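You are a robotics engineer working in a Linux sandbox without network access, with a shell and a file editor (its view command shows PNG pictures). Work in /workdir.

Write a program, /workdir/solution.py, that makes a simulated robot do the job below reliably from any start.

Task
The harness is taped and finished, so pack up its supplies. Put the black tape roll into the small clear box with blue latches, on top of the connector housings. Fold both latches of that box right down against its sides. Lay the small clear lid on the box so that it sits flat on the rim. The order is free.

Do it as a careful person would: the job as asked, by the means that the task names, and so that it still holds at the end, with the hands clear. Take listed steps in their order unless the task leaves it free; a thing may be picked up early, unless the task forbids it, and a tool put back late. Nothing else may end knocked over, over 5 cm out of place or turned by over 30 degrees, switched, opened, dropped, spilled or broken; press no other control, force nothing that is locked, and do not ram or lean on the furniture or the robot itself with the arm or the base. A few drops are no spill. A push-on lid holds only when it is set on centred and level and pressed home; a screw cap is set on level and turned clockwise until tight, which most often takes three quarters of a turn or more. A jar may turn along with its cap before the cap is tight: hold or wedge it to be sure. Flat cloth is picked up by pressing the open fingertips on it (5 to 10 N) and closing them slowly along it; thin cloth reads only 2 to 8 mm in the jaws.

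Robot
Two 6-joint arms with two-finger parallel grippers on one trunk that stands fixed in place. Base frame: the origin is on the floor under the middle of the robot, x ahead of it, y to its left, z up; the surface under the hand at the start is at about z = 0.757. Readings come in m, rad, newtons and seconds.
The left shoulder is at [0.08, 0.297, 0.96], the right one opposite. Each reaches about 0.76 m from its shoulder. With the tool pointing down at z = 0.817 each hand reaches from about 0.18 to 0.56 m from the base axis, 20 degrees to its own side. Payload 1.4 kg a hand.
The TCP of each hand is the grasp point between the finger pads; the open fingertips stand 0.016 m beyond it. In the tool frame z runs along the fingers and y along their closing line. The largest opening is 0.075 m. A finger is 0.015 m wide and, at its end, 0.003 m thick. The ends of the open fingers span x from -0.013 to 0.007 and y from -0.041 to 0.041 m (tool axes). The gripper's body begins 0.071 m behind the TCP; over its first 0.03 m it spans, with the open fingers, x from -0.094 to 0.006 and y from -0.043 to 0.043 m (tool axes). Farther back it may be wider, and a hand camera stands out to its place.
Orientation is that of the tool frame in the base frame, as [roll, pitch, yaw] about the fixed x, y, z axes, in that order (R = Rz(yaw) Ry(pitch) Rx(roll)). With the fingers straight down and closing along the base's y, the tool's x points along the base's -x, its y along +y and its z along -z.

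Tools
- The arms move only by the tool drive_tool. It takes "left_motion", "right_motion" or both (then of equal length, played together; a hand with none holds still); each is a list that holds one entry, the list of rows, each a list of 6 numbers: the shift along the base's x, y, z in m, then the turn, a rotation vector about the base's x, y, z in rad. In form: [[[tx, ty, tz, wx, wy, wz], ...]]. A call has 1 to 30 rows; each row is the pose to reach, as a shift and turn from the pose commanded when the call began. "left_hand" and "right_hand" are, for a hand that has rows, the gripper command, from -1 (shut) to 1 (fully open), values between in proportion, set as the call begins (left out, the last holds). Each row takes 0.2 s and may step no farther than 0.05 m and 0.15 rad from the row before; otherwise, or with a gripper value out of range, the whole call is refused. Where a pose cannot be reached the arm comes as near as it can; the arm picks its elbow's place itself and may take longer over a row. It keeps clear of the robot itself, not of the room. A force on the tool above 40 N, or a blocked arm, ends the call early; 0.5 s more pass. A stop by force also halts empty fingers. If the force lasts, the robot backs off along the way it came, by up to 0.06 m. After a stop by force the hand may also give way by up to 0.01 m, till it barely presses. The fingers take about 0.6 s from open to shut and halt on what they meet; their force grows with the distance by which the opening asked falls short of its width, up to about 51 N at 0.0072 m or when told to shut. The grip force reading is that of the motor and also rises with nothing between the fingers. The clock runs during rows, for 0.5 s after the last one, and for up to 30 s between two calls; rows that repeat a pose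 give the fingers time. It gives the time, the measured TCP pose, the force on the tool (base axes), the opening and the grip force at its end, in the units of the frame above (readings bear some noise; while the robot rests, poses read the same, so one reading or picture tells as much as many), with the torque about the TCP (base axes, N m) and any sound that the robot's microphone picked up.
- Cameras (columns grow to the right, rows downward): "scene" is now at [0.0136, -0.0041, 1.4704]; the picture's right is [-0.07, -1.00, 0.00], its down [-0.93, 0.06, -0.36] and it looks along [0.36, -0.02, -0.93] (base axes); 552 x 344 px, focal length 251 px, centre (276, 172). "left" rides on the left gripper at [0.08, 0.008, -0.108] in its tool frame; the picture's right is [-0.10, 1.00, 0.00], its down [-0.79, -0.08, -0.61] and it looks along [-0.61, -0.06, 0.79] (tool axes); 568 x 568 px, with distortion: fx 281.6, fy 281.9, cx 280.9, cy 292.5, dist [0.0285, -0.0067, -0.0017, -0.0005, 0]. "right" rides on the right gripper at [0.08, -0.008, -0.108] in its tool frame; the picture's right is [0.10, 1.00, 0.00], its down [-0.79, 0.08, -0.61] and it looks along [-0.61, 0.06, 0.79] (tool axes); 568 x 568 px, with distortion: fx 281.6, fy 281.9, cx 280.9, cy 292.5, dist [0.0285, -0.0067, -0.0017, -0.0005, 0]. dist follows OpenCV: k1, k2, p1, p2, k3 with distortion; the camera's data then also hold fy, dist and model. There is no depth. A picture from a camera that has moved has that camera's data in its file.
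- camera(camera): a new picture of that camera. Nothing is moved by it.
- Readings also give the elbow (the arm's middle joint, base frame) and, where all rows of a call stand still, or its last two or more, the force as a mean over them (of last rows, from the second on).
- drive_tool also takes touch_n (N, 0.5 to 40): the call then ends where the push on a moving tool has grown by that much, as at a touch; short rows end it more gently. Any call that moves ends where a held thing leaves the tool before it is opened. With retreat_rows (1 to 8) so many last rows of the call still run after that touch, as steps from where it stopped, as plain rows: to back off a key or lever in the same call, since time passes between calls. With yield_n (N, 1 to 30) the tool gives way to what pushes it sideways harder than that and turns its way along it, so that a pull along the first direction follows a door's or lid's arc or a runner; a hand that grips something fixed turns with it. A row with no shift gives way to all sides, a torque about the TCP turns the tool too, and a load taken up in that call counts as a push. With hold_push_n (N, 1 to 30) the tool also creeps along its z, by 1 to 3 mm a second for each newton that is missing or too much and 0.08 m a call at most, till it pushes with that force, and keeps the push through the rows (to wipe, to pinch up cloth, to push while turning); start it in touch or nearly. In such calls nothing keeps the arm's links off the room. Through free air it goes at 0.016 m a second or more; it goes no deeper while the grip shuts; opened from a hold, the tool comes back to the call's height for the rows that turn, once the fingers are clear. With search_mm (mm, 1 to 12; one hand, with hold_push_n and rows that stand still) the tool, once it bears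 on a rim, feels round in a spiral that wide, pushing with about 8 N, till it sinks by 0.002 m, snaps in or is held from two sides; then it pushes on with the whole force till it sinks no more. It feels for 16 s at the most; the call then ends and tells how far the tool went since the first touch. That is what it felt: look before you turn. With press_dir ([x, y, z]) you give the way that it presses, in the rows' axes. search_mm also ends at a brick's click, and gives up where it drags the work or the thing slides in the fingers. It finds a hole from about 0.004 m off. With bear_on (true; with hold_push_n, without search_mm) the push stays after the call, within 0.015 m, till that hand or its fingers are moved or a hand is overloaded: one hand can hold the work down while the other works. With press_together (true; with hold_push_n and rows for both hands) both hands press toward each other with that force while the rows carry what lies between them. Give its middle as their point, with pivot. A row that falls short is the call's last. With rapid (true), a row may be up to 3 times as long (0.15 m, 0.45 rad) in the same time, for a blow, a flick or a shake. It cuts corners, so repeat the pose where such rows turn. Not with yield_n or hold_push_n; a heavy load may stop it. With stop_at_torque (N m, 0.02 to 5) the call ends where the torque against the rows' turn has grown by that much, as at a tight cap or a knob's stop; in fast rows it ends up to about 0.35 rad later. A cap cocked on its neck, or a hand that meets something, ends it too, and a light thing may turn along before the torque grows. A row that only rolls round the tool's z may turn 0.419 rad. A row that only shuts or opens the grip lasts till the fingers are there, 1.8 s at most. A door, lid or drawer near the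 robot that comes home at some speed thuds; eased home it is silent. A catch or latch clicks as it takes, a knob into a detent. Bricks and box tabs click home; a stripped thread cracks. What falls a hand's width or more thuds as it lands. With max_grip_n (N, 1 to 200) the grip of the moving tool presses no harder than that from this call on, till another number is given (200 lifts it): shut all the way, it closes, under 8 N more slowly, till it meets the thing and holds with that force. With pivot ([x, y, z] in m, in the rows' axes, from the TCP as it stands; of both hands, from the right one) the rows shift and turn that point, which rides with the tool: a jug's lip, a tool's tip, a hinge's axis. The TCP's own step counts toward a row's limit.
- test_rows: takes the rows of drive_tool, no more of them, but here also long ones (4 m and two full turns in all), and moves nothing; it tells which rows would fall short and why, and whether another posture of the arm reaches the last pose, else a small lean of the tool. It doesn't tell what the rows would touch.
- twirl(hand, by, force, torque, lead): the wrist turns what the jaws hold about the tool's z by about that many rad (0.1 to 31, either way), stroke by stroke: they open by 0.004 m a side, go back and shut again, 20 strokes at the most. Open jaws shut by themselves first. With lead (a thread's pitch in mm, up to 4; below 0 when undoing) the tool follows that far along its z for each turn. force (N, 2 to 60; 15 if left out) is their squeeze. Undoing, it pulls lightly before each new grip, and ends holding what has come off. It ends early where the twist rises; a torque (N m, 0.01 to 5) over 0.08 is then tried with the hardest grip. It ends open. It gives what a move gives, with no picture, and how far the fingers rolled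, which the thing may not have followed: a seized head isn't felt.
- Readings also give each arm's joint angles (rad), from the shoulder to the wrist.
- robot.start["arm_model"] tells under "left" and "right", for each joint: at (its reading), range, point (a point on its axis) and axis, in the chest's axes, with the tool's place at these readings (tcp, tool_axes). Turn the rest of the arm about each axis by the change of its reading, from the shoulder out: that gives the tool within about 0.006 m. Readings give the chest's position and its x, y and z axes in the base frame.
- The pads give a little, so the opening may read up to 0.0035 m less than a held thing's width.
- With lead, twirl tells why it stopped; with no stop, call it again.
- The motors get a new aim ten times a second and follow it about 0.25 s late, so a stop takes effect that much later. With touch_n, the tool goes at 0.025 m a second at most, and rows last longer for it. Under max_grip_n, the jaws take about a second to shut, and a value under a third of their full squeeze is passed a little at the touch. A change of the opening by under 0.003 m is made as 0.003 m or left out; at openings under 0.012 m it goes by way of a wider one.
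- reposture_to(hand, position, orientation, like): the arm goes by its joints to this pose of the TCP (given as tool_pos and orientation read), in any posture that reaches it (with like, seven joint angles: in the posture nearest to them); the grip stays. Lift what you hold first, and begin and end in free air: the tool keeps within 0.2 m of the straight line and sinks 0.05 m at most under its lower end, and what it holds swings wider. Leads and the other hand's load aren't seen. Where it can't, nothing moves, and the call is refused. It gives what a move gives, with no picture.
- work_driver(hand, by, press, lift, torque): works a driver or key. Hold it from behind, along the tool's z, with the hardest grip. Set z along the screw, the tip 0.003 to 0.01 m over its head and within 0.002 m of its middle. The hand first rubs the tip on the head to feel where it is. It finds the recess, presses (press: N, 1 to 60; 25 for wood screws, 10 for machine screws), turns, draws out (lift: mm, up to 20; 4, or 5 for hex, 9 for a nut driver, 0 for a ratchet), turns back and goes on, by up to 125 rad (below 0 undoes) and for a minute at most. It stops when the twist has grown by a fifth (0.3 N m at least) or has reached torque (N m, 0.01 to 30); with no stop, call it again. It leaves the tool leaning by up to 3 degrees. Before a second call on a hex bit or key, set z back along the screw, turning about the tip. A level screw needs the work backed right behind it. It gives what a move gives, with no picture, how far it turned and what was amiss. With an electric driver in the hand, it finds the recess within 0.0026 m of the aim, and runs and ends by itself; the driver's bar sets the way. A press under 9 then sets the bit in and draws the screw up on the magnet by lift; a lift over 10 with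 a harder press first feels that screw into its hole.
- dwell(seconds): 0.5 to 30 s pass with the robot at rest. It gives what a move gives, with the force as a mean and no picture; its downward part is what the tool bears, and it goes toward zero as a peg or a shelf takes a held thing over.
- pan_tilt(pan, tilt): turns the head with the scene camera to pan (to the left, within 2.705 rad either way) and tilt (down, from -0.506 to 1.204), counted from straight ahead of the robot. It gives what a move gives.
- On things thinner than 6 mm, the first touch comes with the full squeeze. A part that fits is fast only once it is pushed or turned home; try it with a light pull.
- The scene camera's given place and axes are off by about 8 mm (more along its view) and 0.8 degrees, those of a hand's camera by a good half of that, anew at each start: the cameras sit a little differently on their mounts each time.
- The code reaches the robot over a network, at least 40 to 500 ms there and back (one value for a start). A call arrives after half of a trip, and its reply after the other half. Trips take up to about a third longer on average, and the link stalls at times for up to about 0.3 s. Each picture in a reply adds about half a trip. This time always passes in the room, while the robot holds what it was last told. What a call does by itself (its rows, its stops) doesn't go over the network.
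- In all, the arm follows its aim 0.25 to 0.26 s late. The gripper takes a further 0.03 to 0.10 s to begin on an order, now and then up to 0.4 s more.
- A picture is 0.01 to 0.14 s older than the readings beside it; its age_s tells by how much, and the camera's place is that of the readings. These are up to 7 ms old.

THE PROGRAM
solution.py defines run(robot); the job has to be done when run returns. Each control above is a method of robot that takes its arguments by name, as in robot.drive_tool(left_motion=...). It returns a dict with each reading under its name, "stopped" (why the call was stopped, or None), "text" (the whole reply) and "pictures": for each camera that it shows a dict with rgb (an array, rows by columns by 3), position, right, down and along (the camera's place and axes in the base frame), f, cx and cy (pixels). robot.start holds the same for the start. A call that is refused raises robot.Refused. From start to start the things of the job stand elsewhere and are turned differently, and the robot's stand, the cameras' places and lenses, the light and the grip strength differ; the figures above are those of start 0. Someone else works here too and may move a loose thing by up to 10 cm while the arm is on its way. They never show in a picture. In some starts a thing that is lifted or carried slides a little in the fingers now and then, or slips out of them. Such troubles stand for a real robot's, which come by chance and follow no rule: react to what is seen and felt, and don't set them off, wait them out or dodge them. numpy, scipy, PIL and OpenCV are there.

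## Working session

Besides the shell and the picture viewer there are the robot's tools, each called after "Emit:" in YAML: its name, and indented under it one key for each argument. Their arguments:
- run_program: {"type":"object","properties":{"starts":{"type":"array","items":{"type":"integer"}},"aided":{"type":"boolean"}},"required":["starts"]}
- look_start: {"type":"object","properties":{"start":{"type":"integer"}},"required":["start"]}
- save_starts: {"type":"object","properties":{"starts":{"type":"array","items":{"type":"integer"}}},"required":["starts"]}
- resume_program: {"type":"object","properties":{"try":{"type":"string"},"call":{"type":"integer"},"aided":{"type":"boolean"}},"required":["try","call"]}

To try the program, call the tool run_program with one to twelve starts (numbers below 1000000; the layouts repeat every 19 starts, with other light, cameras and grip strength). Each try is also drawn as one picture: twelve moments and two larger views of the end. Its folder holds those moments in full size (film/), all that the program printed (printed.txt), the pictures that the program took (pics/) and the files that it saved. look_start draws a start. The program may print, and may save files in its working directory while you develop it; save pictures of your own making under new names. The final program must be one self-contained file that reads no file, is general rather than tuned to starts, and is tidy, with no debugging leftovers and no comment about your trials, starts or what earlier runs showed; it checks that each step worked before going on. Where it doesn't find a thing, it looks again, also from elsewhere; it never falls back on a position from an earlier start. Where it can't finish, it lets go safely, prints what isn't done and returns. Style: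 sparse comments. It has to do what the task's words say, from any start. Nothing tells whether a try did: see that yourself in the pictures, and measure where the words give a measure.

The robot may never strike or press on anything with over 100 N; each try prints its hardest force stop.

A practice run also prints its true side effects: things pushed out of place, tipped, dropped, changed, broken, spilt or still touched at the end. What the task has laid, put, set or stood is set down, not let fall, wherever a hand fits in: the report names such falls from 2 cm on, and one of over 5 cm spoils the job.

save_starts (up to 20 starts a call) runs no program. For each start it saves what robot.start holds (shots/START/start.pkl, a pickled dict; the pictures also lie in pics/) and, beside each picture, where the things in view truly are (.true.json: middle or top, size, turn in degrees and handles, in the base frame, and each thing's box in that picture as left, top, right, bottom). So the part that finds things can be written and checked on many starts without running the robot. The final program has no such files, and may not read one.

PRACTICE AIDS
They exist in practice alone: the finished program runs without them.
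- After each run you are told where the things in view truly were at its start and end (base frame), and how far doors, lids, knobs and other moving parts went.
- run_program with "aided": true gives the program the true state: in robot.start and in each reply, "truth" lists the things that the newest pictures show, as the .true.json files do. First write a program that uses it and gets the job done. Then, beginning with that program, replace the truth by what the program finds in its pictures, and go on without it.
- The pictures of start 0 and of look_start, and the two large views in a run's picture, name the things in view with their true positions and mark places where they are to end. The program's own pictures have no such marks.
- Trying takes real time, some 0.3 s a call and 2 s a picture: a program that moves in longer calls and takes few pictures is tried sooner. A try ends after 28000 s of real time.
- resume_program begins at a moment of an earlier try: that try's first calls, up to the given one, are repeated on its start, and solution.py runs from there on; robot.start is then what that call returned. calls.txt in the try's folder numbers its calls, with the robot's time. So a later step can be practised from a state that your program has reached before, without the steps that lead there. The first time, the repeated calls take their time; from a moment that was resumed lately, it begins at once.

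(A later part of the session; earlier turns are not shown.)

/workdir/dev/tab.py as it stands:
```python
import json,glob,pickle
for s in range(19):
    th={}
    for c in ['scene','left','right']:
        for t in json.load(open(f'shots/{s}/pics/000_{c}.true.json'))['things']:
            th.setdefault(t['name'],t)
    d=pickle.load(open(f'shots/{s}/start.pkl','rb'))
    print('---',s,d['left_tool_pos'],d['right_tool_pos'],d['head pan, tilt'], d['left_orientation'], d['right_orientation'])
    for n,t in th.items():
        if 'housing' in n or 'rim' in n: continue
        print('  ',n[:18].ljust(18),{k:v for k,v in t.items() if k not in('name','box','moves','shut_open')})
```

```bash
cd /workdir && cat src/d_calib.py dev/base0.py dev/load.py dev/tcal.py
```

```text
# ---------------------------------------------------------------- self-calibration

FINGER_TIP = np.array([0.006, 0.0017, 0.016])  # y beyond the inner face


def find_fingertips(views):
    """Pixels of the two open fingertips, which stay dark while the background changes."""
    view = views[0]
    p, R = view.tool_pose
    grey = np.percentile([v.rgb.mean(2) for v in views], 85, axis=0).astype(np.float32)
    tips = []
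    for side in (-1, 1):
        place = FINGER_TIP * [1, side, 1] + side * view.width / 2 * Y
        u, v = view.pixels((p + R @ place - view.read_t) @ view.read_R).astype(int)
        patch = cv2.resize(grey[v - 50:v + 60, u - 45:u + 45], None, fx=4, fy=4, interpolation=cv2.INTER_CUBIC)
        labels, _ = ndimage.label(patch < (np.percentile(patch, 3) + np.median(patch[:60])) / 2)
        bottom = labels[-1][labels[-1] > 0]
        if not len(bottom):
            continue
        rows, cols = np.nonzero(labels == np.bincount(bottom).argmax())
        end = cols[rows < rows.min() + 8]
        if rows.min() > 0 and np.ptp(end) < 50:
            tips.append((place, np.array([u - 45 + (end.mean() - 1.5) / 4, v - 50 + (rows.min() - 2) / 4])))
    return tips


def fingertip_misses(view, tips):
    """Pixel misses of the fingertips under the present mount errors, and their derivative."""
    p, R = view.tool_pose
    t, axes = view.mounted()
    misses, rows = [], []
    for place, pixel in tips:
        local = (p + R @ place - t) @ axes
        lens = view.f[:, None] * np.c_[np.eye(2), -local[:2] / local[2]] / local[2]
        J = np.zeros((2, len(ERROR_MEAN)))
        J[:, MOUNT_TURN], J[:, MOUNT_SHIFT] = lens @ skew(local), -lens @ axes.T @ R
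        misses.append(view.pixels(local) - pixel)
        rows.append(J)
    return np.concatenate(misses), np.concatenate(rows)


def features(view, free):
    grey = cv2.createCLAHE(2.0, (6, 6)).apply(cv2.cvtColor(view.rgb, cv2.COLOR_RGB2GRAY))
    sift = cv2.SIFT_create(2000, 3, 0.015, 10, 1.6, cv2.CV_32F, True)
    keys, codes = sift.detectAndCompute(grey, free.astype(np.uint8))
    if len(keys) < 10:
        return np.zeros((0, 2)), np.zeros((0, 128), np.float32)
    return view.normalised([k.pt for k in keys]), np.sqrt(codes / codes.sum(1, keepdims=True))


def match(a, b, turn):
    """Indices of the features that two views share; turn is roughly that from camera a to camera b."""
    if min(len(a[0]), len(b[0])) < 20:
        return None
    likeness = a[1] @ b[1].T
    i, j = np.arange(len(likeness)), likeness.argmax(1)
    best, mutual = likeness[i, j], likeness.argmax(0)[j] == i
    likeness[i, j] = 0
    keep = mutual & (1 - best < 0.64 * (1 - likeness.max(1)))
    i, j = i[keep], j[keep]
    if len(i) < 20:
        return None
    E, fits = cv2.findEssentialMat(a[0][i], b[0][j], np.eye(3), cv2.USAC_MAGSAC, 0.999, 0.004)
    if E is None or fits.sum() < 16:
        return None
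    fits = fits.ravel() > 0
    miss = min(np.linalg.norm(rotvec(R @ turn.T)) for R in cv2.decomposeEssentialMat(E[:3])[:2])
    return (i[fits], j[fits]) if miss < 0.25 else None


def link_tracks(views, found):
    """Join matches into points seen three times or more: view, point and image position of each sighting."""
    first = np.r_[0, np.cumsum([len(f[0]) for f in found])]
    ends = [np.zeros((2, 0), int)]
    for a, b in itertools.combinations(range(len(views)), 2):
        shared = match(found[a], found[b], views[b].R.T @ views[a].R)
        if shared is not None:
            ends.append(np.array([first[a] + shared[0], first[b] + shared[1]]))
    ends = np.concatenate(ends, axis=1)
    graph = sparse.coo_matrix((np.ones(ends.shape[1]), ends), shape=(first[-1],) * 2)
    track = sparse.csgraph.connected_components(graph, directed=False)[1]
    cam = np.repeat(np.arange(len(views)), np.diff(first))
    count = np.bincount(track)
    distinct = np.bincount(np.unique(track * len(views) + cam) // len(views))
    keep = ((count >= 3) & (count == distinct))[track]
    return cam[keep], np.unique(track[keep], return_inverse=True)[1], np.concatenate([f[0] for f in found])[keep]


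def summed(index, values, size):
    flat = sparse.csr_matrix((np.ones(len(index)), (index, np.arange(len(index)))), (size, len(index)))
    return (flat @ values.reshape(len(index), -1)).reshape((size,) + values.shape[1:])


def triangulate(R, t, cam, point, xy):
    rays = unit((R[cam] @ np.c_[xy, np.ones(len(xy))][..., None])[..., 0])
    across = np.eye(3) - rays[:, :, None] * rays[:, None]
    n = point.max() + 1
    ahead = summed(point, t[cam] + 0.8 * rays, n) / np.bincount(point)[:, None]
    A = summed(point, across, n) + 2e-4 * np.eye(3)
    points = np.linalg.solve(A, summed(point, across @ t[cam][..., None], n) + 2e-4 * ahead[..., None])[..., 0]
    behind = np.unique(point[((points[point] - t[cam]) * rays).sum(1) < 0.08])
    points[behind] = ahead[behind]
    return points


def adjust(views, chains, tips, cam, point, xy):
    """Bundle adjustment of the arms' errors. Returns the well-seen points and the share of sightings that fit."""
    n, m, size = len(views), point.max() + 1, len(ERROR_MEAN)
    R, t = np.array([v.R for v in views]), np.array([v.t for v in views])
    points = triangulate(R, t, cam, point, xy)
    own = np.repeat([0.0015, 0.0007], 3) ** -2.0
    for i in range(45):
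        offset = points[point] - t[cam]
        local = (offset[:, None] @ R[cam])[:, 0]
        depth = np.maximum(local[:, 2], 0.03)
        miss = (local[:, :2] / depth[:, None] - xy) * views[0].f
        length = np.linalg.norm(miss, axis=1)
        weight = (4 / (1 + (length / max(0.7, 30 * 0.8 ** i)) ** 2))[:, None, None]
        lens = np.zeros((len(miss), 2, 3))
        lens[:, 0, 0] = lens[:, 1, 1] = 1 / depth
        lens[:, :, 2] = -local[:, :2] / depth[:, None] ** 2
        Jp = views[0].f[:, None] * lens @ R[cam].transpose(0, 2, 1)
        Jc = np.concatenate([Jp @ skew(offset), -Jp], axis=2)
        Wp, Wc = Jp.transpose(0, 2, 1) * weight, Jc.transpose(0, 2, 1) * weight
        reach = np.maximum(np.linalg.norm(points - t.mean(0), axis=1), 0.3)
        spread = np.linalg.inv(summed(point, Wp @ Jp, m) + np.eye(3) * (0.3 / reach ** 2)[:, None, None])
        pull = summed(point, Wp @ miss[..., None], m)

        def blocks(values):
            rows = (6 * cam)[:, None, None] + np.arange(6)[:, None] + np.zeros(3, int)
            cols = (3 * point)[:, None, None] + np.arange(3) + np.zeros((6, 1), int)
            return sparse.csr_matrix((values.ravel(), (rows.ravel(), cols.ravel())), (6 * n, 3 * m))

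        coupling, reduced = blocks(Wc @ Jp), blocks(Wc @ Jp @ spread[point])
        H, g = np.zeros((6 * n + size * len(chains),) * 2), np.zeros(6 * n + size * len(chains))
        H[:6 * n, :6 * n] = sparse.block_diag(list(summed(cam, Wc @ Jc, n))).toarray()
        H[:6 * n, :6 * n] -= (reduced @ coupling.T).toarray()
        g[:6 * n] = summed(cam, Wc @ miss[..., None], n).ravel() - reduced @ pull.ravel()

        def constrain(index, J, residual, weights):
            H[np.ix_(index, index)] += J.T * weights @ J
            g[index] += J.T * weights @ residual

        for k, chain in enumerate(chains):
            index = 6 * n + size * k + np.arange(size)
            constrain(index, np.eye(size), chain.error - ERROR_MEAN, ERROR_SPREAD ** -2.0)
            mine = [j for j, v in enumerate(views) if v.chain is chain]
            if tips[k]:
                residual, J = fingertip_misses(views[mine[0]], tips[k])
                constrain(index, J, residual, 0.5 ** -2)
            for j in mine:
                t0, R0, J = views[j].predicted()
                constrain(np.r_[6 * j:6 * j + 6, index], np.c_[np.eye(6), -J],
                          np.r_[rotvec(R[j] @ R0.T), t[j] - t0], own)
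        step = -np.linalg.solve(H, g)
        shift = -(spread @ (pull + (coupling.T @ step[:6 * n]).reshape(m, 3, 1)))[..., 0]
        points += shift * np.minimum(1, 0.4 * reach / (np.linalg.norm(shift, axis=1) + 1e-9))[:, None]
        moves = step[:6 * n].reshape(n, 6)
        R, t = Rotation.from_rotvec(moves[:, :3]).as_matrix() @ R, t + moves[:, 3:]
        for chain, change in zip(chains, step[6 * n:].reshape(-1, size)):
            chain.error += change
    for view, R_j, t_j in zip(views, R, t):
        view.R, view.t = R_j, t_j
    sure = (np.bincount(point, length < 1.2, m) >= 3) & (spread[:, 2, 2] < 0.003 ** 2)
    return points[sure], np.mean(length < 1.5)

import numpy as np, cv2, pickle, time
from scipy.spatial.transform import Rotation as Rot
np.set_printoptions(precision=4,suppress=True,linewidth=150)
def rv(v): return Rot.from_rotvec(v).as_matrix()
def rlog(R): return Rot.from_matrix(R).as_rotvec()
def unit(v): v=np.asarray(v,float); return v/np.linalg.norm(v)
DOWN=np.diag([-1.,1,-1])
def tool(yaw,pitch=0,roll=0):
    # yaw: heading of the hand; pitch: fingers lean forward along heading; roll about fingers
    return rv([0,0,yaw])@rv([0,-pitch,0])@DOWN@rv([0,0,roll])
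class Kin:
    def __init__(s,m,chest):
        k=[0,1,3,4,5,6]
        s.at=np.array(m['at'])[k]; s.P=np.array(m['point'])[k]+chest; s.A=np.array([unit(m['axis'][i]) for i in k])
        s.lo,s.hi=np.array(m['range'])[k].T
        s.tcp=np.array(m['tcp'])+chest; U,_,V=np.linalg.svd(np.array(m['tool_axes']).T); s.T=U@V
    def fk(s,q):
        R=np.eye(3);t=np.zeros(3);Ps=[];As=[]
        for i in range(6):
            p=R@s.P[i]+t;a=R@s.A[i];Ps.append(p);As.append(a)
            Q=cv2.Rodrigues(a*(q[i]-s.at[i]))[0];R=Q@R;t=Q@(t-p)+p
        return R@s.tcp+t,R@s.T,np.array(Ps),np.array(As)
    def ik(s,p,R,q):
        q=np.array(q,float)
        for it in range(60):
            p0,R0,P,A=s.fk(q)
            e=np.r_[p-p0,0.2*cv2.Rodrigues(R@R0.T)[0].ravel()]
            n=np.linalg.norm(e)
            if n<2e-4:break
            J=np.r_[np.cross(A,p0-P).T,0.2*A.T]
            dq=np.linalg.solve(J.T@J+1e-4*np.eye(6),J.T@e)
            q=np.clip(q+dq*min(1,0.4/np.abs(dq).max()),s.lo,s.hi)
        return q,n
class Bot:
    def __init__(s,robot):
        s.r=robot; s.last=robot.start; s.log=[]
        s.truth={}
        s.take(robot.start)
    def take(s,d):
        s.last={**s.last,**d}
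        for t in d.get('truth',[]) if isinstance(d.get('truth',[]),list) else d['truth'].get('things',[]):
            s.truth[t['name']]=t
        return d
    def pose(s,h):
        return np.array(s.last[h+'_tool_pos']),Rot.from_euler('xyz',s.last[h+'_orientation']).as_matrix()
    def go(s,h,p=None,R=None,step=0.04,rstep=0.14,hold=0,**kw):
        p0,R0=s.pose(h)
        dp=np.zeros(3) if p is None else np.array(p)-p0
        dw=np.zeros(3) if R is None else rlog(R@R0.T)
        return s.by(h,dp,dw,step,rstep,hold,**kw)
    def by(s,h,dp=(0,0,0),dw=(0,0,0),step=0.04,rstep=0.14,hold=0,grip=None,**kw):
        dp=np.array(dp,float);dw=np.array(dw,float)
        n=int(max(1,np.ceil(np.linalg.norm(dp)/step),np.ceil(np.linalg.norm(dw)/rstep)))
        n=min(n,30-hold)
        rows=[list(np.r_[dp,dw]*min(1,(i+1)/n)) for i in range(n+hold)]
        a={h+'_motion':[rows]}
        if grip is not None:a[h+'_hand']=grip
        return s.take(s.r.drive_tool(**a,**kw))
    def pic(s,c):
        return s.take(s.r.camera(camera=c))['pictures'][c]
    def show(s,h,tag=''):
        d=s.last
        print(tag,'t',d['time'],d[h+'_tool_pos'],d[h+'_orientation'],'F',d[h+'_force'],'M',d[h+'_moment'],'w',d[h+'_width'],d[h+'_grasp_force'],'stop',d.get('stopped'))
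class Bot2(Bot):
    def __init__(s,robot):
        super().__init__(robot)
        s.kin={h:Kin(robot.start['arm_model'][h],np.array(robot.start['chest position'])) for h in('left','right')}
        s.cmd={h:s.pose(h) for h in('left','right')}
        s.model=robot.start['arm_model']
    def q(s,h): return np.array(s.last[h+'_joint angles'])[[0,1,3,4,5,6]]
    def rec(s,h,tag,pic=None):
        s.log.append(dict(h=h,tag=tag,cmd=s.cmd[h],read=s.pose(h),q=s.q(h),F=s.last[h+'_force'],M=s.last[h+'_moment'],t=s.last['time'],pic=pic,truth=dict(s.truth),w=s.last[h+'_width']))
    def abs(s,h,p,R):
        s.take(s.r.reposture_to(hand=h,position=list(p),orientation=list(Rot.from_matrix(R).as_euler('xyz'))))
        s.cmd[h]=(np.array(p,float),R)
    def to(s,h,p=None,R=None,**kw):
        p0,R0=s.cmd[h]; p=p0 if p is None else np.array(p,float); R=R0 if R is None else R
        d=s.by(h,p-p0,rlog(R@R0.T),**kw); s.cmd[h]=(p,R)
        if d.get('stopped'): print('STOPPED',d['stopped'])
        return d
    def path(s,h,poses,grip=None,**kw):
        p0,R0=s.cmd[h]
        a={h+'_motion':[[list(np.r_[p-p0,rlog(R@R0.T)]) for p,R in poses]]}
        if grip is not None:a[h+'_hand']=grip
        d=s.take(s.r.drive_tool(**a,**kw)); s.cmd[h]=poses[-1]
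        if d.get('stopped'): print('STOPPED',d['stopped'])
        return d
    def save(s,name='log.pkl'):
        pickle.dump(dict(log=s.log,model=s.model,start=s.r.start),open(name,'wb'))
    def tr(s,*ns):
        for n in ns:
            for k,t in s.truth.items():
                if n in k: print('     TRUE',k[:12],{k:t[k] for k in t if k in('centre','yaw','tilt','now')})
    def fine(s,h,p,R=None,n=3,tol=0.0015):
        for i in range(n):
            e=np.array(p)-s.pose(h)[0]
            if np.linalg.norm(e)<tol: break
            s.to(h,s.cmd[h][0]+e*0.8)
import sys,pickle,glob,time
exec(''.join(open(f).read() for f in sorted(glob.glob('/workdir/src/[a-z]_*.py'))))
sys.path.insert(0,'/workdir/dev');from mont import mont
np.set_printoptions(precision=1,suppress=True,linewidth=190)
exec(open('dev/load.py').read())
def load_old(d):
    D=pickle.load(open(d+'/log.pkl','rb'));ch={h:Chain(D['model'][h],np.array([0,0,0.96])) for h in HANDS};V=[];lastq={}
    for r in D['log']:
        if r['tag']=='scene':continue
        h=r['h'];s=np.sign(r['q']-lastq.get(h,r['q']));lastq[h]=r['q']
        if r['pic'] is not None and r['tag']=='view':V.append(View(r['pic'],ch[h],r['q'],s,r['read'],r['w']))
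    return D,ch,V
for d in sys.argv[1:]:
    D,ch,V=load_old(d)
    free={}
    for h in HANDS:
        m=(np.percentile([cv2.GaussianBlur(v.rgb,(0,0),1).max(2) for v in V if v.chain is ch[h]],85,axis=0)<95).astype(np.uint8);m[:230]=0
        free[ch[h]]=cv2.dilate(m,np.ones((13,13)))==0
    t=time.time();F=[features(v,free[v.chain]) for v in V]
    tr=link_tracks(V,F);t1=time.time()
    pts,sh=adjust(V,list(ch.values()),[[],[]],*tr)
    print(d,len(tr[0]),len(pts),sh,t1-t,time.time()-t1)
    for h in HANDS:print(h,ch[h].error*1000)
    e=np.array([np.r_[np.degrees(rotvec(v.R@v.predicted()[1].T))*10,(v.t-v.predicted()[0])*1000] for v in V]);print('own rms (0.1deg, mm)',np.sqrt((e**2).mean(0)))
    P=pts[(pts[:,0]<0.75)&(pts[:,2]>0.73)&(pts[:,2]<0.85)];hh,b=np.histogram(P[:,2],np.arange(0.73,0.85,0.002));print(' '.join(f'{x*1000:.0f}:{y}' for x,y in zip(b+.001,hh) if y>3),D['log'][0]['truth']['small parts box']['foot_top_z'])
    full=[(v.t.copy(),v.R.copy()) for v in V]
    for st in (0,1):
        idx=list(range(st,len(V),2))
        for c in ch.values():c.error=ERROR_MEAN.copy()
        for v in V:v.t,v.R=v.predicted()[:2]
        W=[V[i] for i in idx];pts,sh=adjust(W,list(ch.values()),[[],[]],*link_tracks(W,[F[i] for i in idx]))
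        e=np.array([np.r_[np.degrees(rotvec(R@v.predicted()[1].T))*10,(t-v.predicted()[0])*1000] for v,(t,R) in zip(V[1-st::2],full[1-st::2])]);print(' heldout mean',e.mean(0),'std',e.std(0))
```

```bash
cd /workdir && cat dev/e2.py dev/e5.py; python3 dev/tab.py; cat shots/0/pics/000_scene.true.json | head -c 5000
```

```text
def run(robot):
    b=Bot(robot)
    def tr(n):
        t=b.truth[n]; print('   TRUE',n,{k:t[k] for k in t if k in('centre','yaw','tilt','foot_top_z','now')})
    lid=np.array(b.truth['small box lid']['centre'])
    b.go('left',[0.25,0.35,1.0],tool(0))
    b.go('right',lid+[0,0,0.08],tool(0.52),grip=-1); b.pic('right'); tr('small box lid')
    lid=np.array(b.truth['small box lid']['centre']); a=np.radians(b.truth['small box lid']['yaw'])
    ex=np.array([np.cos(a),np.sin(a),0]); ey=np.array([-np.sin(a),np.cos(a),0])
    R=tool(a-np.pi/2)
    for off in [0*ex,-0.09*ex,-0.0595*ex,-0.052*ex]:
        b.go('right',lid+off+[0,0,0.045],R); b.go('right',lid+off+[0,0,0.045],R); b.show('right','above')
        d=b.by('right',[0,0,-0.055],step=0.005,touch_n=4); b.show('right','touch'); print(d['text'][:300].split('\n')[0])
        b.pic('right'); tr('small box lid')
        b.by('right',[0,0,0.04]); b.show('right','up')
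    lid=np.array(b.truth['small box lid']['centre'])
    g=lid-0.058*ex
    b.go('right',g+[0,0,0.05],R,grip=0); b.go('right',g+[0,0,0.05],R);b.pic('right')
    b.go('right',g+[0,0,0.011],R,step=0.01); b.show('right','down'); b.pic('right')
    b.by('right',hold=4,grip=-1); b.show('right','shut'); b.pic('right'); tr('small box lid')
    b.by('right',[0,0,0.1]); b.show('right','lift'); b.pic('right'); tr('small box lid')
    b.go('right',[0.30,0.1,0.92],tool(0.6)); b.show('right'); b.pic('right'); tr('small box lid')
    lid=np.array(b.truth['small box lid']['centre'])
    for off,Rl in [([-0.03,0.12,-0.00],tool(-0.97,0.8)),([-0.03,0.12,-0.03],tool(-0.97,1.1))]:
        b.go('left',lid+off,Rl); b.show('left'); b.pic('left')
    b.pic('scene')
def run(robot):
    b=Bot2(robot)
    t=b.truth['left latch of the small parts box']; piv=np.array(t['pivot']); box=np.array(b.truth['small parts box']['centre'])
    out=piv-box;out[2]=0;out=unit(out); head=np.arctan2(out[1],out[0])-np.pi/2; al=np.array([np.cos(head),np.sin(head),0])
    Z=np.array([0,0,1.]);R=tool(head)
    b.to('left',[0.40,0.3,0.95],R)
    g=box+0.073*al-0.015*out; g[2]=0.806; Rr=tool(head+np.pi/2,0.55)
    b.to('right',g+0.10*Z,Rr); b.to('right',g+0.04*Z,grip=0); b.pic('right'); b.to('right',g,step=0.015); b.fine('right',g); b.pic('right')
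    b.to('right',hold=3,grip=-1); b.show('right'); b.pic('right'); b.tr('parts box')
    p=piv+0.06*Z-0.018*out-0.015*al
    b.to('left',p,R,grip=-1); p=p-0.024*Z; b.to('left',p); b.fine('left',p); b.pic('left'); b.show('left'); b.tr('parts box')
    def rep():
        b.pic('left'); q=b.pose('left')[0]-piv; c=b.cmd['left'][0]-piv; F=np.array(b.last['left_force']);Fr=np.array(b.last['right_force'])
        T=b.truth
        print('cmd %.0f %.0f tcp %.0f %.0f F %.1f %.1f Fr %.1f %.1f'%(c@out*1e3,c[2]*1e3,q@out*1e3,q[2]*1e3,F@out,F[2],Fr@out,Fr[2]),T['left latch of the small parts box']['now'],T['small parts box']['centre'],T['small parts box']['yaw'],T['small parts box']['tilt'],b.last['text'].count('sound'))
    for d in [(6,0)]*6+[(3,-5)]*2+[(0,-6)]*6+[(-4,-3)]*2+[(-6,0)]*3:
        b.to('left',b.cmd['left'][0]+d[0]*1e-3*out+d[1]*1e-3*Z,step=0.003,hold=2); rep()
    b.to('left',b.cmd['left'][0]+0.03*out); rep()
    b.to('left',b.cmd['left'][0]+0.1*Z); rep()
--- 0 [0.3055, 0.248, 1.0034] [0.2628, -0.0755, 1.0034] [-0.068, 1.201] [-3.135, -0.002, -3.141] [3.141, 0.004, -3.138]
   left latch of the  {'centre': [0.498, 0.196, 0.821], 'axis': [0.81, -0.59, 0.0], 'pivot': [0.498, 0.197, 0.806], 'now': 180.0}
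   right latch of the {'centre': [0.424, 0.094, 0.821], 'axis': [-0.81, 0.59, 0.0], 'pivot': [0.423, 0.093, 0.806], 'now': 180.0}
   insulating tape    {'centre': [0.48, -0.212, 0.766], 'size': [0.059, 0.059, 0.018], 'yaw': 19.0, 'tilt': 0, 'foot_top_z': [0.757, 0.775]}
   small parts box    {'centre': [0.461, 0.145, 0.785], 'size': [0.115, 0.15, 0.055], 'yaw': -126.0, 'tilt': 0, 'foot_top_z': [0.757, 0.812]}
   small box lid      {'centre': [0.388, -0.03, 0.767], 'size': [0.121, 0.156, 0.02], 'yaw': 120.0, 'tilt': 0, 'foot_top_z': [0.757, 0.777]}
   small black harnes {'centre': [0.504, 0.304, 0.76], 'size': [0.015, 0.009, 0.006], 'yaw': 137.0, 'tilt': 0, 'foot_top_z': [0.757, 0.763]}
--- 1 [0.3152, 0.3301, 1.0077] [0.2682, -0.0465, 1.0085] [0.215, 1.033] [-3.136, 0.012, 3.131] [3.131, -0.002, -3.14]
   left latch of the  {'centre': [0.555, 0.182, 0.825], 'axis': [-0.32, -0.95, 0.0], 'pivot': [0.556, 0.182, 0.81], 'now': 180.0}
   right latch of the {'centre': [0.436, 0.222, 0.825], 'axis': [0.32, 0.95, 0.0], 'pivot': [0.435, 0.223, 0.81], 'now': 180.0}
   insulating tape    {'centre': [0.665, -0.026, 0.77], 'size': [0.059, 0.059, 0.018], 'yaw': 11.0, 'tilt': 0, 'foot_top_z': [0.761, 0.779]}
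   small parts box    {'centre': [0.495, 0.202, 0.789], 'size': [0.115, 0.15, 0.055], 'yaw': 161.0, 'tilt': 0, 'foot_top_z': [0.761, 0.816]}
   small box lid      {'centre': [0.339, 0.052, 0.771], 'size': [0.121, 0.156, 0.02], 'yaw': 57.0, 'tilt': 0, 'foot_top_z': [0.761, 0.781]}
   small black harnes {'centre': [0.546, 0.379, 0.764], 'size': [0.014, 0.008, 0.005], 'yaw': 136.0, 'tilt': 0, 'foot_top_z': [0.761, 0.766]}
--- 2 [0.2814, 0.1786, 1.0028] [0.2669, -0.0525, 1.0031] [-0.227, 1.169] [-3.135, 0.004, 3.138] [3.131, -0.002, -3.14]
   left latch of the  {'centre': [0.535, 0.155, 0.82], 'axis': [0.77, -0.64, 0.0], 'pivot': [0.536, 0.156, 0.806], 'now': 180.0}
   right latch of the {'centre': [0.455, 0.057, 0.82], 'axis': [-0.77, 0.64, 0.0], 'pivot': [0.455, 0.057, 0.806], 'now': 180.0}
   insulating tape    {'centre': [0.474, -0.172, 0.765], 'size': [0.058, 0.058, 0.018], 'yaw': 116.0, 'tilt': 0, 'foot_top_z': [0.757, 0.774]}
   small parts box    {'centre': [0.495, 0.106, 0.784], 'size': [0.115, 0.15, 0.055], 'yaw': -129.0, 'tilt': 0, 'foot_top_z': [0.757, 0.812]}
   small box lid      {'centre': [0.326, -0.115, 0.767], 'size': [0.121, 0.156, 0.02], 'yaw': 142.0, 'tilt': 0, 'foot_top_z': [0.757, 0.777]}
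--- 3 [0.2749, 0.1882, 1.0149] [0.257, -0.0889, 1.0154] [0.241, 1.018] [-3.135, -0.002, 3.14] [3.131, -0.001, -3.14]
   left latch of the  {'centre': [0.605, 0.087, 0.833], 'axis': [-0.3, -0.95, 0.0], 'pivot': [0.606, 0.086, 0.818], 'now': 180.0}
   right latch of the {'centre': [0.485, 0.124, 0.833], 'axis': [0.3, 0.95, 0.0], 'pivot': [0.484, 0.124, 0.818], 'now': 180.0}
   insulating tape    {'centre': [0.638, -0.168, 0.778], 'size': [0.062, 0.062, 0.019], 'yaw': -126.0, 'tilt': 0, 'foot_top_z': [0.769, 0.788]}
   small parts box    {'centre': [0.545, 0.105, 0.796], 'size': [0.115, 0.15, 0.055], 'yaw': 163.0, 'tilt': 0, 'foot_top_z': [0.769, 0.824]}
   small box lid      {'centre': [0.357, -0.04, 0.779], 'size': [0.121, 0.156, 0.02], 'yaw': 84.0, 'tilt': 0, 'foot_top_z': [0.769, 0.789]}
--- 4 [0.2896, 0.165, 1.012] [0.3051, -0.1355, 1.0119] [-0.284, 1.173] [-3.137, 0.004, 3.14] [-3.14, 0.004, -3.136]
   left latch of the  {'centre': [0.481, 0.146, 0.829], 'axis': [0.91, 0.42, 0.0], 'pivot': [0.48, 0.147, 0.814], 'now': 180.0}
   right latch of the {'centre': [0.533, 0.031, 0.829], 'axis': [-0.91, -0.42, 0.0], 'pivot': [0.533, 0.03, 0.814], 'now': 180.0}
   insulating tape    {'centre': [0.54, -0.1, 0.775], 'size': [0.059, 0.059, 0.018], 'yaw': -14.0, 'tilt': 0, 'foot_top_z': [0.766, 0.784]}
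   small parts box    {'centre': [0.507, 0.088, 0.793], 'size': [0.115, 0.15, 0.055], 'yaw': -65.0, 'tilt': 0, 'foot_top_z': [0.765, 0.821]}
   small box lid      {'centre': [0.396, -0.247, 0.775], 'size': [0.121, 0.156, 0.02], 'yaw': 168.0, 'tilt': 0, 'foot_top_z': [0.765, 0.785]}
--- 5 [0.2511, 0.105, 1.0131] [0.2536, -0.1024, 1.0121] [-0.229, 1.112] [-3.135, -0.002, 3.14] [-3.138, 0.003, -3.136]
   left latch of the  {'centre': [0.561, 0.076, 0.83], 'axis': [0.85, -0.53, 0.0], 'pivot': [0.562, 0.076, 0.816], 'now': 180.0}
   right latch of the {'centre': [0.495, -0.031, 0.83], 'axis': [-0.85, 0.53, 0.0], 'pivot': [0.494, -0.032, 0.816], 'now': 180.0}
   insulating tape    {'centre': [0.586, -0.164, 0.775], 'size': [0.057, 0.057, 0.018], 'yaw': 111.0, 'tilt': 0, 'foot_top_z': [0.767, 0.784]}
   small parts box    {'centre': [0.528, 0.022, 0.794], 'size': [0.115, 0.15, 0.055], 'yaw': -122.0, 'tilt': 0, 'foot_top_z': [0.767, 0.822]}
   small box lid      {'centre': [0.415, -0.149, 0.777], 'size': [0.121, 0.156, 0.02], 'yaw': 133.0, 'tilt': 0, 'foot_top_z': [0.767, 0.787]}
   grey lead terminal {'centre': [0.519, -0.213, 0.768], 'size': [0.007, 0.003, 0.026], 'yaw': 166.0, 'tilt': 90, 'foot_top_z': [0.767, 0.77]}
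--- 6 [0.2693, 0.0292, 0.9982] [0.3178, -0.233, 0.9964] [-0.464, 1.183] [-3.131, -0.005, 3.136] [3.14, -0.001, 3.142]
   left latch of the  {'centre': [0.558, -0.036, 0.814], 'axis': [0.62, -0.79, 0.0], 'pivot': [0.559, -0.036, 0.799], 'now': 180.0}
   right latch of the {'centre': [0.459, -0.114, 0.814], 'axis': [-0.62, 0.79, 0.0], 'pivot': [0.458, -0.114, 0.799], 'now': 180.0}
   insulating tape    {'centre': [0.43, -0.342, 0.759], 'size': [0.061, 0.061, 0.019], 'yaw': 21.0, 'tilt': 0, 'foot_top_z': [0.75, 0.769]}
   small parts box    {'centre': [0.508, -0.075, 0.778], 'size': [0.115, 0.15, 0.055], 'yaw': -142.0, 'tilt': 0, 'foot_top_z': [0.75, 0.805]}
   small box lid      {'centre': [0.354, -0.142, 0.76], 'size': [0.121, 0.156, 0.02], 'yaw': -49.0, 'tilt': 0, 'foot_top_z': [0.75, 0.77]}
   grey lead terminal {'centre': [0.496, -0.312, 0.752], 'size': [0.007, 0.003, 0.026], 'yaw': 159.0, 'tilt': 90, 'foot_top_z': [0.75, 0.753]}
--- 7 [0.2587, 0.087, 1.002] [0.3033, -0.148, 1.005] [-0.565, 0.913] [-3.131, 0.0, -3.14] [3.136, 0.021, -3.141]
   left latch of the  {'centre': [0.632, -0.07, 0.819], 'axis': [-0.6, -0.8, 0.0], 'pivot': [0.633, -0.071, 0.804], 'now': 180.0}
   right latch of the {'centre': [0.531, 0.005, 0.819], 'axis': [0.6, 0.8, 0.0], 'pivot': [0.53, 0.006, 0.804], 'now': 180.0}
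   insulating tape    {'centre': [0.591, -0.216, 0.764], 'size': [0.058, 0.058, 0.018], 'yaw': 13.0, 'tilt': 0, 'foot_top_z': [0.755, 0.773]}
   small parts box    {'centre': [0.582, -0.033, 0.783], 'size': [0.115, 0.15, 0.055], 'yaw': 143.0, 'tilt': 0, 'foot_top_z': [0.755, 0.81]}
   small box lid      {'centre': [0.342, -0.174, 0.765], 'size': [0.121, 0.156, 0.02], 'yaw': 113.0, 'tilt': 0, 'foot_top_z': [0.755, 0.775]}
   grey lead terminal {'centre': [0.516, -0.263, 0.757], 'size': [0.007, 0.003, 0.026], 'yaw': 160.0, 'tilt': 90, 'foot_top_z': [0.755, 0.758]}
   grey lead          {'centre': [0.611, -0.169, 0.756], 'corners': [[0.521, -0.251, 0.757], [0.693, -0.083, 0.757], [0.693, -0.083, 0.757], [0.521, -0.251, 0.757]], 'top_z': 0.757}
--- 8 [0.3082, 0.1304, 0.9977] [0.2927, -0.1578, 0.997] [-0.157, 1.042] [3.138, 0.005, 3.14] [3.133, 0.0, -3.14]
   left latch of the  {'centre': [0.626, 0.016, 0.815], 'axis': [-0.36, -0.93, 0.0], 'pivot': [0.627, 0.015, 0.8], 'now': 180.0}
   right latch of the {'centre': [0.509, 0.061, 0.815], 'axis': [0.36, 0.93, 0.0], 'pivot': [0.508, 0.062, 0.8], 'now': 180.0}
   insulating tape    {'centre': [0.502, -0.226, 0.76], 'size': [0.057, 0.057, 0.018], 'yaw': 122.0, 'tilt': 0, 'foot_top_z': [0.751, 0.769]}
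   small parts box    {'centre': [0.567, 0.039, 0.779], 'size': [0.115, 0.15, 0.055], 'yaw': 159.0, 'tilt': 0, 'foot_top_z': [0.751, 0.806]}
   small box lid      {'centre': [0.378, -0.139, 0.761], 'size': [0.121, 0.156, 0.02], 'yaw': -53.0, 'tilt': 0, 'foot_top_z': [0.751, 0.771]}
   6-way harness conn {'centre': [0.573, 0.184, 0.756], 'size': [0.021, 0.029, 0.01], 'yaw': -130.0, 'tilt': 0, 'foot_top_z': [0.751, 0.761]}
   small black harnes {'centre': [0.549, 0.267, 0.754], 'size': [0.014, 0.008, 0.005], 'yaw': 135.0, 'tilt': 0, 'foot_top_z': [0.751, 0.757]}
--- 9 [0.2726, 0.4483, 1.0018] [0.2844, -0.1741, 1.0034] [-0.169, 0.895] [3.128, 0.002, -3.136] [3.136, 0.0, 3.142]
   left latch of the  {'centre': [0.529, 0.062, 0.821], 'axis': [0.92, -0.38, 0.0], 'pivot': [0.53, 0.063, 0.806], 'now': 180.0}
   right latch of the {'centre': [0.481, -0.054, 0.821], 'axis': [-0.92, 0.38, 0.0], 'pivot': [0.481, -0.055, 0.806], 'now': 180.0}
   insulating tape    {'centre': [0.581, -0.181, 0.768], 'size': [0.063, 0.063, 0.019], 'yaw': 152.0, 'tilt': 3, 'foot_top_z': [0.757, 0.78]}
   small parts box    {'centre': [0.505, 0.004, 0.785], 'size': [0.115, 0.15, 0.055], 'yaw': -113.0, 'tilt': 0, 'foot_top_z': [0.757, 0.812]}
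   small box lid      {'centre': [0.362, -0.182, 0.767], 'size': [0.121, 0.156, 0.02], 'yaw': -137.0, 'tilt': 0, 'foot_top_z': [0.757, 0.777]}
   grey lead terminal {'centre': [0.542, -0.237, 0.759], 'size': [0.007, 0.003, 0.026], 'yaw': 166.0, 'tilt': 91, 'foot_top_z': [0.757, 0.761]}
--- 10 [0.2247, 0.4993, 1.0008] [0.271, -0.0275, 1.0034] [0.059, 0.956] [3.131, -0.003, -3.138] [3.131, -0.002, -3.14]
   left latch of the  {'centre': [0.472, 0.183, 0.82], 'axis': [0.92, -0.39, 0.0], 'pivot': [0.473, 0.183, 0.805], 'now': 180.0}
   right latch of the {'centre': [0.423, 0.067, 0.82], 'axis': [-0.92, 0.39, 0.0], 'pivot': [0.423, 0.066, 0.805], 'now': 180.0}
   insulating tape    {'centre': [0.626, 0.014, 0.766], 'size': [0.062, 0.062, 0.019], 'yaw': 121.0, 'tilt': 0, 'foot_top_z': [0.756, 0.775]}
   small parts box    {'centre': [0.448, 0.125, 0.784], 'size': [0.115, 0.15, 0.055], 'yaw': -113.0, 'tilt': 0, 'foot_top_z': [0.756, 0.811]}
   small box lid      {'centre': [0.346, -0.06, 0.766], 'size': [0.121, 0.156, 0.02], 'yaw': 24.0, 'tilt': 0, 'foot_top_z': [0.756, 0.776]}
--- 11 [0.2889, 0.165, 1.0145] [0.2585, -0.0878, 1.0151] [0.143, 1.119] [-3.136, -0.002, 3.138] [3.14, 0.004, -3.138]
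   left latch of the  {'centre': [0.505, 0.083, 0.832], 'axis': [0.33, -0.94, 0.0], 'pivot': [0.506, 0.084, 0.817], 'now': 180.0}
   right latch of the {'centre': [0.386, 0.042, 0.832], 'axis': [-0.33, 0.94, 0.0], 'pivot': [0.385, 0.042, 0.817], 'now': 180.0}
   insulating tape    {'centre': [0.552, -0.168, 0.779], 'size': [0.062, 0.062, 0.019], 'yaw': -31.0, 'tilt': 2, 'foot_top_z': [0.768, 0.79]}
   small parts box    {'centre': [0.446, 0.063, 0.796], 'size': [0.115, 0.15, 0.055], 'yaw': -161.0, 'tilt': 0, 'foot_top_z': [0.768, 0.823]}
   small box lid      {'centre': [0.421, -0.238, 0.778], 'size': [0.121, 0.156, 0.02], 'yaw': 43.0, 'tilt': 0, 'foot_top_z': [0.768, 0.788]}
--- 12 [0.2605, 0.4621, 0.9971] [0.3007, -0.1502, 1.0241] [-0.302, 0.958] [3.129, 0.0, -3.14] [3.124, 0.017, 3.141]
   left latch of the  {'centre': [0.5, 0.098, 0.816], 'axis': [0.89, 0.46, 0.0], 'pivot': [0.499, 0.099, 0.802], 'now': 180.0}
   right latch of the {'centre': [0.558, -0.014, 0.816], 'axis': [-0.89, -0.46, 0.0], 'pivot': [0.559, -0.014, 0.802], 'now': 180.0}
   insulating tape    {'centre': [0.644, -0.121, 0.763], 'size': [0.065, 0.065, 0.02], 'yaw': -42.0, 'tilt': 0, 'foot_top_z': [0.753, 0.773]}
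   small parts box    {'centre': [0.529, 0.042, 0.78], 'size': [0.115, 0.15, 0.055], 'yaw': -62.0, 'tilt': 0, 'foot_top_z': [0.753, 0.808]}
   small box lid      {'centre': [0.329, -0.186, 0.763], 'size': [0.121, 0.156, 0.02], 'yaw': 16.0, 'tilt': 0, 'foot_top_z': [0.753, 0.773]}
   grey lead terminal {'centre': [0.537, -0.179, 0.754], 'size': [0.007, 0.003, 0.026], 'yaw': 166.0, 'tilt': 90, 'foot_top_z': [0.753, 0.756]}
   tester power switc {'centre': [0.647, -0.226, 0.83], 'axis': [0.7, 0.72, 0.0], 'pivot': [0.65, -0.23, 0.818], 'now': -22.0}
   small black harnes {'centre': [0.545, 0.293, 0.755], 'size': [0.013, 0.008, 0.005], 'yaw': 132.0, 'tilt': 0, 'foot_top_z': [0.753, 0.758]}
--- 13 [0.244, 0.4837, 1.0045] [0.2606, -0.0773, 1.005] [0.012, 1.087] [3.128, -0.005, -3.14] [3.138, -0.003, -3.14]
   left latch of the  {'centre': [0.524, 0.163, 0.823], 'axis': [0.92, -0.39, 0.0], 'pivot': [0.525, 0.164, 0.808], 'now': 180.0}
   right latch of the {'centre': [0.476, 0.047, 0.823], 'axis': [-0.92, 0.39, 0.0], 'pivot': [0.475, 0.046, 0.808], 'now': 180.0}
   insulating tape    {'centre': [0.705, -0.119, 0.769], 'size': [0.063, 0.063, 0.019], 'yaw': -23.0, 'tilt': 0, 'foot_top_z': [0.759, 0.778]}
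   small parts box    {'centre': [0.5, 0.105, 0.787], 'size': [0.115, 0.15, 0.055], 'yaw': -113.0, 'tilt': 0, 'foot_top_z': [0.759, 0.814]}
   small box lid      {'centre': [0.46, -0.168, 0.769], 'size': [0.121, 0.156, 0.02], 'yaw': -164.0, 'tilt': 0, 'foot_top_z': [0.759, 0.779]}
--- 14 [0.2921, 0.1643, 1.0114] [0.2598, -0.0842, 1.0112] [-0.374, 0.862] [3.138, 0.005, 3.14] [-3.142, 0.003, -3.136]
   left latch of the  {'centre': [0.621, 0.1, 0.828], 'axis': [0.74, -0.67, 0.0], 'pivot': [0.621, 0.101, 0.814], 'now': 180.0}
   right latch of the {'centre': [0.536, 0.007, 0.828], 'axis': [-0.74, 0.67, 0.0], 'pivot': [0.536, 0.006, 0.814], 'now': 180.0}
   insulating tape    {'centre': [0.673, -0.061, 0.776], 'size': [0.064, 0.064, 0.02], 'yaw': 31.0, 'tilt': 2, 'foot_top_z': [0.765, 0.787]}
   small parts box    {'centre': [0.578, 0.053, 0.792], 'size': [0.115, 0.15, 0.055], 'yaw': -132.0, 'tilt': 0, 'foot_top_z': [0.765, 0.82]}
   small box lid      {'centre': [0.369, -0.139, 0.775], 'size': [0.121, 0.156, 0.02], 'yaw': 168.0, 'tilt': 0, 'foot_top_z': [0.765, 0.785]}
   6-way harness conn {'centre': [0.604, 0.193, 0.77], 'size': [0.02, 0.029, 0.009], 'yaw': -133.0, 'tilt': 0, 'foot_top_z': [0.765, 0.774]}
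   small black harnes {'centre': [0.584, 0.277, 0.768], 'size': [0.014, 0.008, 0.005], 'yaw': 133.0, 'tilt': 0, 'foot_top_z': [0.765, 0.77]}
--- 15 [0.2967, 0.1523, 1.013] [0.2524, -0.1048, 1.0132] [-0.195, 1.096] [3.132, -0.002, 3.138] [-3.14, 0.003, -3.136]
   left latch of the  {'centre': [0.569, 0.083, 0.831], 'axis': [0.6, -0.8, 0.0], 'pivot': [0.57, 0.084, 0.816], 'now': 180.0}
   right latch of the {'centre': [0.468, 0.008, 0.831], 'axis': [-0.6, 0.8, 0.0], 'pivot': [0.468, 0.007, 0.816], 'now': 180.0}
   insulating tape    {'centre': [0.623, -0.057, 0.777], 'size': [0.063, 0.063, 0.019], 'yaw': 24.0, 'tilt': 0, 'foot_top_z': [0.767, 0.787]}
   small parts box    {'centre': [0.519, 0.046, 0.795], 'size': [0.115, 0.15, 0.055], 'yaw': -143.0, 'tilt': 0, 'foot_top_z': [0.767, 0.822]}
   small box lid      {'centre': [0.371, -0.065, 0.777], 'size': [0.121, 0.156, 0.02], 'yaw': 131.0, 'tilt': 0, 'foot_top_z': [0.767, 0.787]}
--- 16 [0.2427, 0.4859, 1.0153] [0.2644, -0.0638, 1.0149] [0.162, 1.028] [3.129, 0.0, -3.14] [3.136, -0.004, -3.14]
   left latch of the  {'centre': [0.499, 0.181, 0.832], 'axis': [0.99, -0.1, 0.0], 'pivot': [0.499, 0.182, 0.817], 'now': 180.0}
   right latch of the {'centre': [0.486, 0.055, 0.832], 'axis': [-0.99, 0.1, 0.0], 'pivot': [0.486, 0.054, 0.817], 'now': 180.0}
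   insulating tape    {'centre': [0.518, -0.238, 0.778], 'size': [0.065, 0.065, 0.02], 'yaw': 71.0, 'tilt': 0, 'foot_top_z': [0.769, 0.788]}
   small parts box    {'centre': [0.492, 0.118, 0.796], 'size': [0.115, 0.15, 0.055], 'yaw': -96.0, 'tilt': 0, 'foot_top_z': [0.768, 0.823]}
   small box lid      {'centre': [0.381, -0.135, 0.778], 'size': [0.121, 0.156, 0.02], 'yaw': 80.0, 'tilt': 0, 'foot_top_z': [0.768, 0.788]}
--- 17 [0.307, 0.1312, 1.0072] [0.2958, -0.1521, 1.0062] [-0.031, 1.117] [-3.134, 0.004, 3.138] [3.135, -0.004, -3.14]
   left latch of the  {'centre': [0.527, 0.065, 0.824], 'axis': [0.59, -0.8, 0.0], 'pivot': [0.528, 0.066, 0.809], 'now': 180.0}
   right latch of the {'centre': [0.426, -0.01, 0.824], 'axis': [-0.59, 0.8, 0.0], 'pivot': [0.425, -0.01, 0.809], 'now': 180.0}
   insulating tape    {'centre': [0.424, -0.313, 0.77], 'size': [0.062, 0.062, 0.019], 'yaw': -138.0, 'tilt': 0, 'foot_top_z': [0.76, 0.779]}
   small parts box    {'centre': [0.477, 0.028, 0.788], 'size': [0.115, 0.15, 0.055], 'yaw': -144.0, 'tilt': 0, 'foot_top_z': [0.76, 0.815]}
   small box lid      {'centre': [0.339, -0.19, 0.77], 'size': [0.121, 0.156, 0.02], 'yaw': -37.0, 'tilt': 0, 'foot_top_z': [0.76, 0.78]}
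--- 18 [0.27, 0.0436, 1.0025] [0.2563, -0.2136, 1.0337] [-0.211, 1.065] [3.141, 0.009, 3.138] [3.138, -0.002, 3.138]
   left latch of the  {'centre': [0.54, -0.047, 0.819], 'axis': [0.91, -0.42, 0.0], 'pivot': [0.54, -0.046, 0.804], 'now': 180.0}
   right latch of the {'centre': [0.487, -0.162, 0.819], 'axis': [-0.91, 0.42, 0.0], 'pivot': [0.487, -0.163, 0.804], 'now': 180.0}
   insulating tape    {'centre': [0.475, -0.31, 0.765], 'size': [0.063, 0.063, 0.019], 'yaw': 72.0, 'tilt': 0, 'foot_top_z': [0.755, 0.775]}
   small parts box    {'centre': [0.514, -0.105, 0.783], 'size': [0.115, 0.15, 0.055], 'yaw': -115.0, 'tilt': 0, 'foot_top_z': [0.755, 0.81]}
   small box lid      {'centre': [0.317, -0.24, 0.765], 'size': [0.121, 0.156, 0.02], 'yaw': 16.0, 'tilt': 0, 'foot_top_z': [0.755, 0.775]}
{"time_s": 0.0, "things": [{"name": "left latch of the small parts box", "centre": [0.498, 0.196, 0.821], "moves": "turns", "axis": [0.81, -0.59, 0.0], "pivot": [0.498, 0.197, 0.806], "now": 180.0, "shut_open": [0.0, 180.0], "box": [191, 98, 210, 122]}, {"name": "right latch of the small parts box", "centre": [0.424, 0.094, 0.821], "moves": "turns", "axis": [-0.81, 0.59, 0.0], "pivot": [0.423, 0.093, 0.806], "now": 180.0, "shut_open": [0.0, 180.0], "box": [224, 114, 244, 141]}, {"name": "insulating tape", "centre": [0.48, -0.212, 0.766], "size": [0.059, 0.059, 0.018], "yaw": 19.0, "tilt": 0, "foot_top_z": [0.757, 0.775]}, {"name": "small parts box", "centre": [0.461, 0.145, 0.785], "size": [0.115, 0.15, 0.055], "yaw": -126.0, "tilt": 0, "foot_top_z": [0.757, 0.812], "box": [189, 96, 246, 150]}, {"name": "small box lid", "centre": [0.388, -0.03, 0.767], "size": [0.121, 0.156, 0.02], "yaw": 120.0, "tilt": 0, "foot_top_z": [0.757, 0.777], "box": [249, 117, 305, 171]}, {"name": "small box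 rim", "top": [0.461, 0.145, 0.812], "size": [0.114, 0.15], "yaw": -126.0}, {"name": "connector housing", "centre": [0.423, 0.172, 0.766], "size": [0.02, 0.01, 0.024], "yaw": 141.0, "tilt": 90, "foot_top_z": [0.761, 0.771], "box": [207, 133, 217, 143]}, {"name": "connector housing", "centre": [0.406, 0.147, 0.766], "size": [0.02, 0.01, 0.024], "yaw": 162.0, "tilt": 90, "foot_top_z": [0.761, 0.771], "box": [215, 138, 225, 147]}, {"name": "connector housing", "centre": [0.441, 0.197, 0.766], "size": [0.02, 0.01, 0.024], "yaw": -125.0, "tilt": 90, "foot_top_z": [0.761, 0.771], "box": [200, 129, 210, 139]}, {"name": "connector housing", "centre": [0.448, 0.154, 0.766], "size": [0.02, 0.01, 0.024], "yaw": -107.0, "tilt": 90, "foot_top_z": [0.761, 0.771], "box": [214, 127, 222, 135]}, {"name": "connector housing", "centre": [0.43, 0.13, 0.766], "size": [0.02, 0.01, 0.024], "yaw": -27.0, "tilt": 90, "foot_top_z": [0.761, 0.771]}, {"name": "connector housing", "centre": [0.466, 0.179, 0.766], "size": [0.02, 0.01, 0.024], "yaw": 123.0, "tilt": 90, "foot_top_z": [0.761, 0.771], "box": [206, 122, 215, 132]}, {"name": "connector housing", "centre": [0.473, 0.136, 0.766], "size": [0.02, 0.01, 0.024], "yaw": -126.0, "tilt": 90, "foot_top_z": [0.761, 0.771], "box": [219, 120, 229, 129]}, {"name": "connector housing", "centre": [0.455, 0.112, 0.766], "size": [0.02, 0.01, 0.024], "yaw": -17.0, "tilt": 90, "foot_top_z": [0.761, 0.771]}, {"name": "connector housing", "centre": [0.491, 0.161, 0.766], "size": [0.02, 0.01, 0.024], "yaw": 32.0, "tilt": 90, "foot_top_z": [0.761, 0.771], "box": [211, 115, 221, 124]}, {"name": "small black harness plug", "centre": [0.504, 0.304, 0.76], "size": [0.015, 0.009, 0.006], "yaw": 137.0, "tilt": 0, "foot_top_z": [0.757, 0.763]}]}
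```

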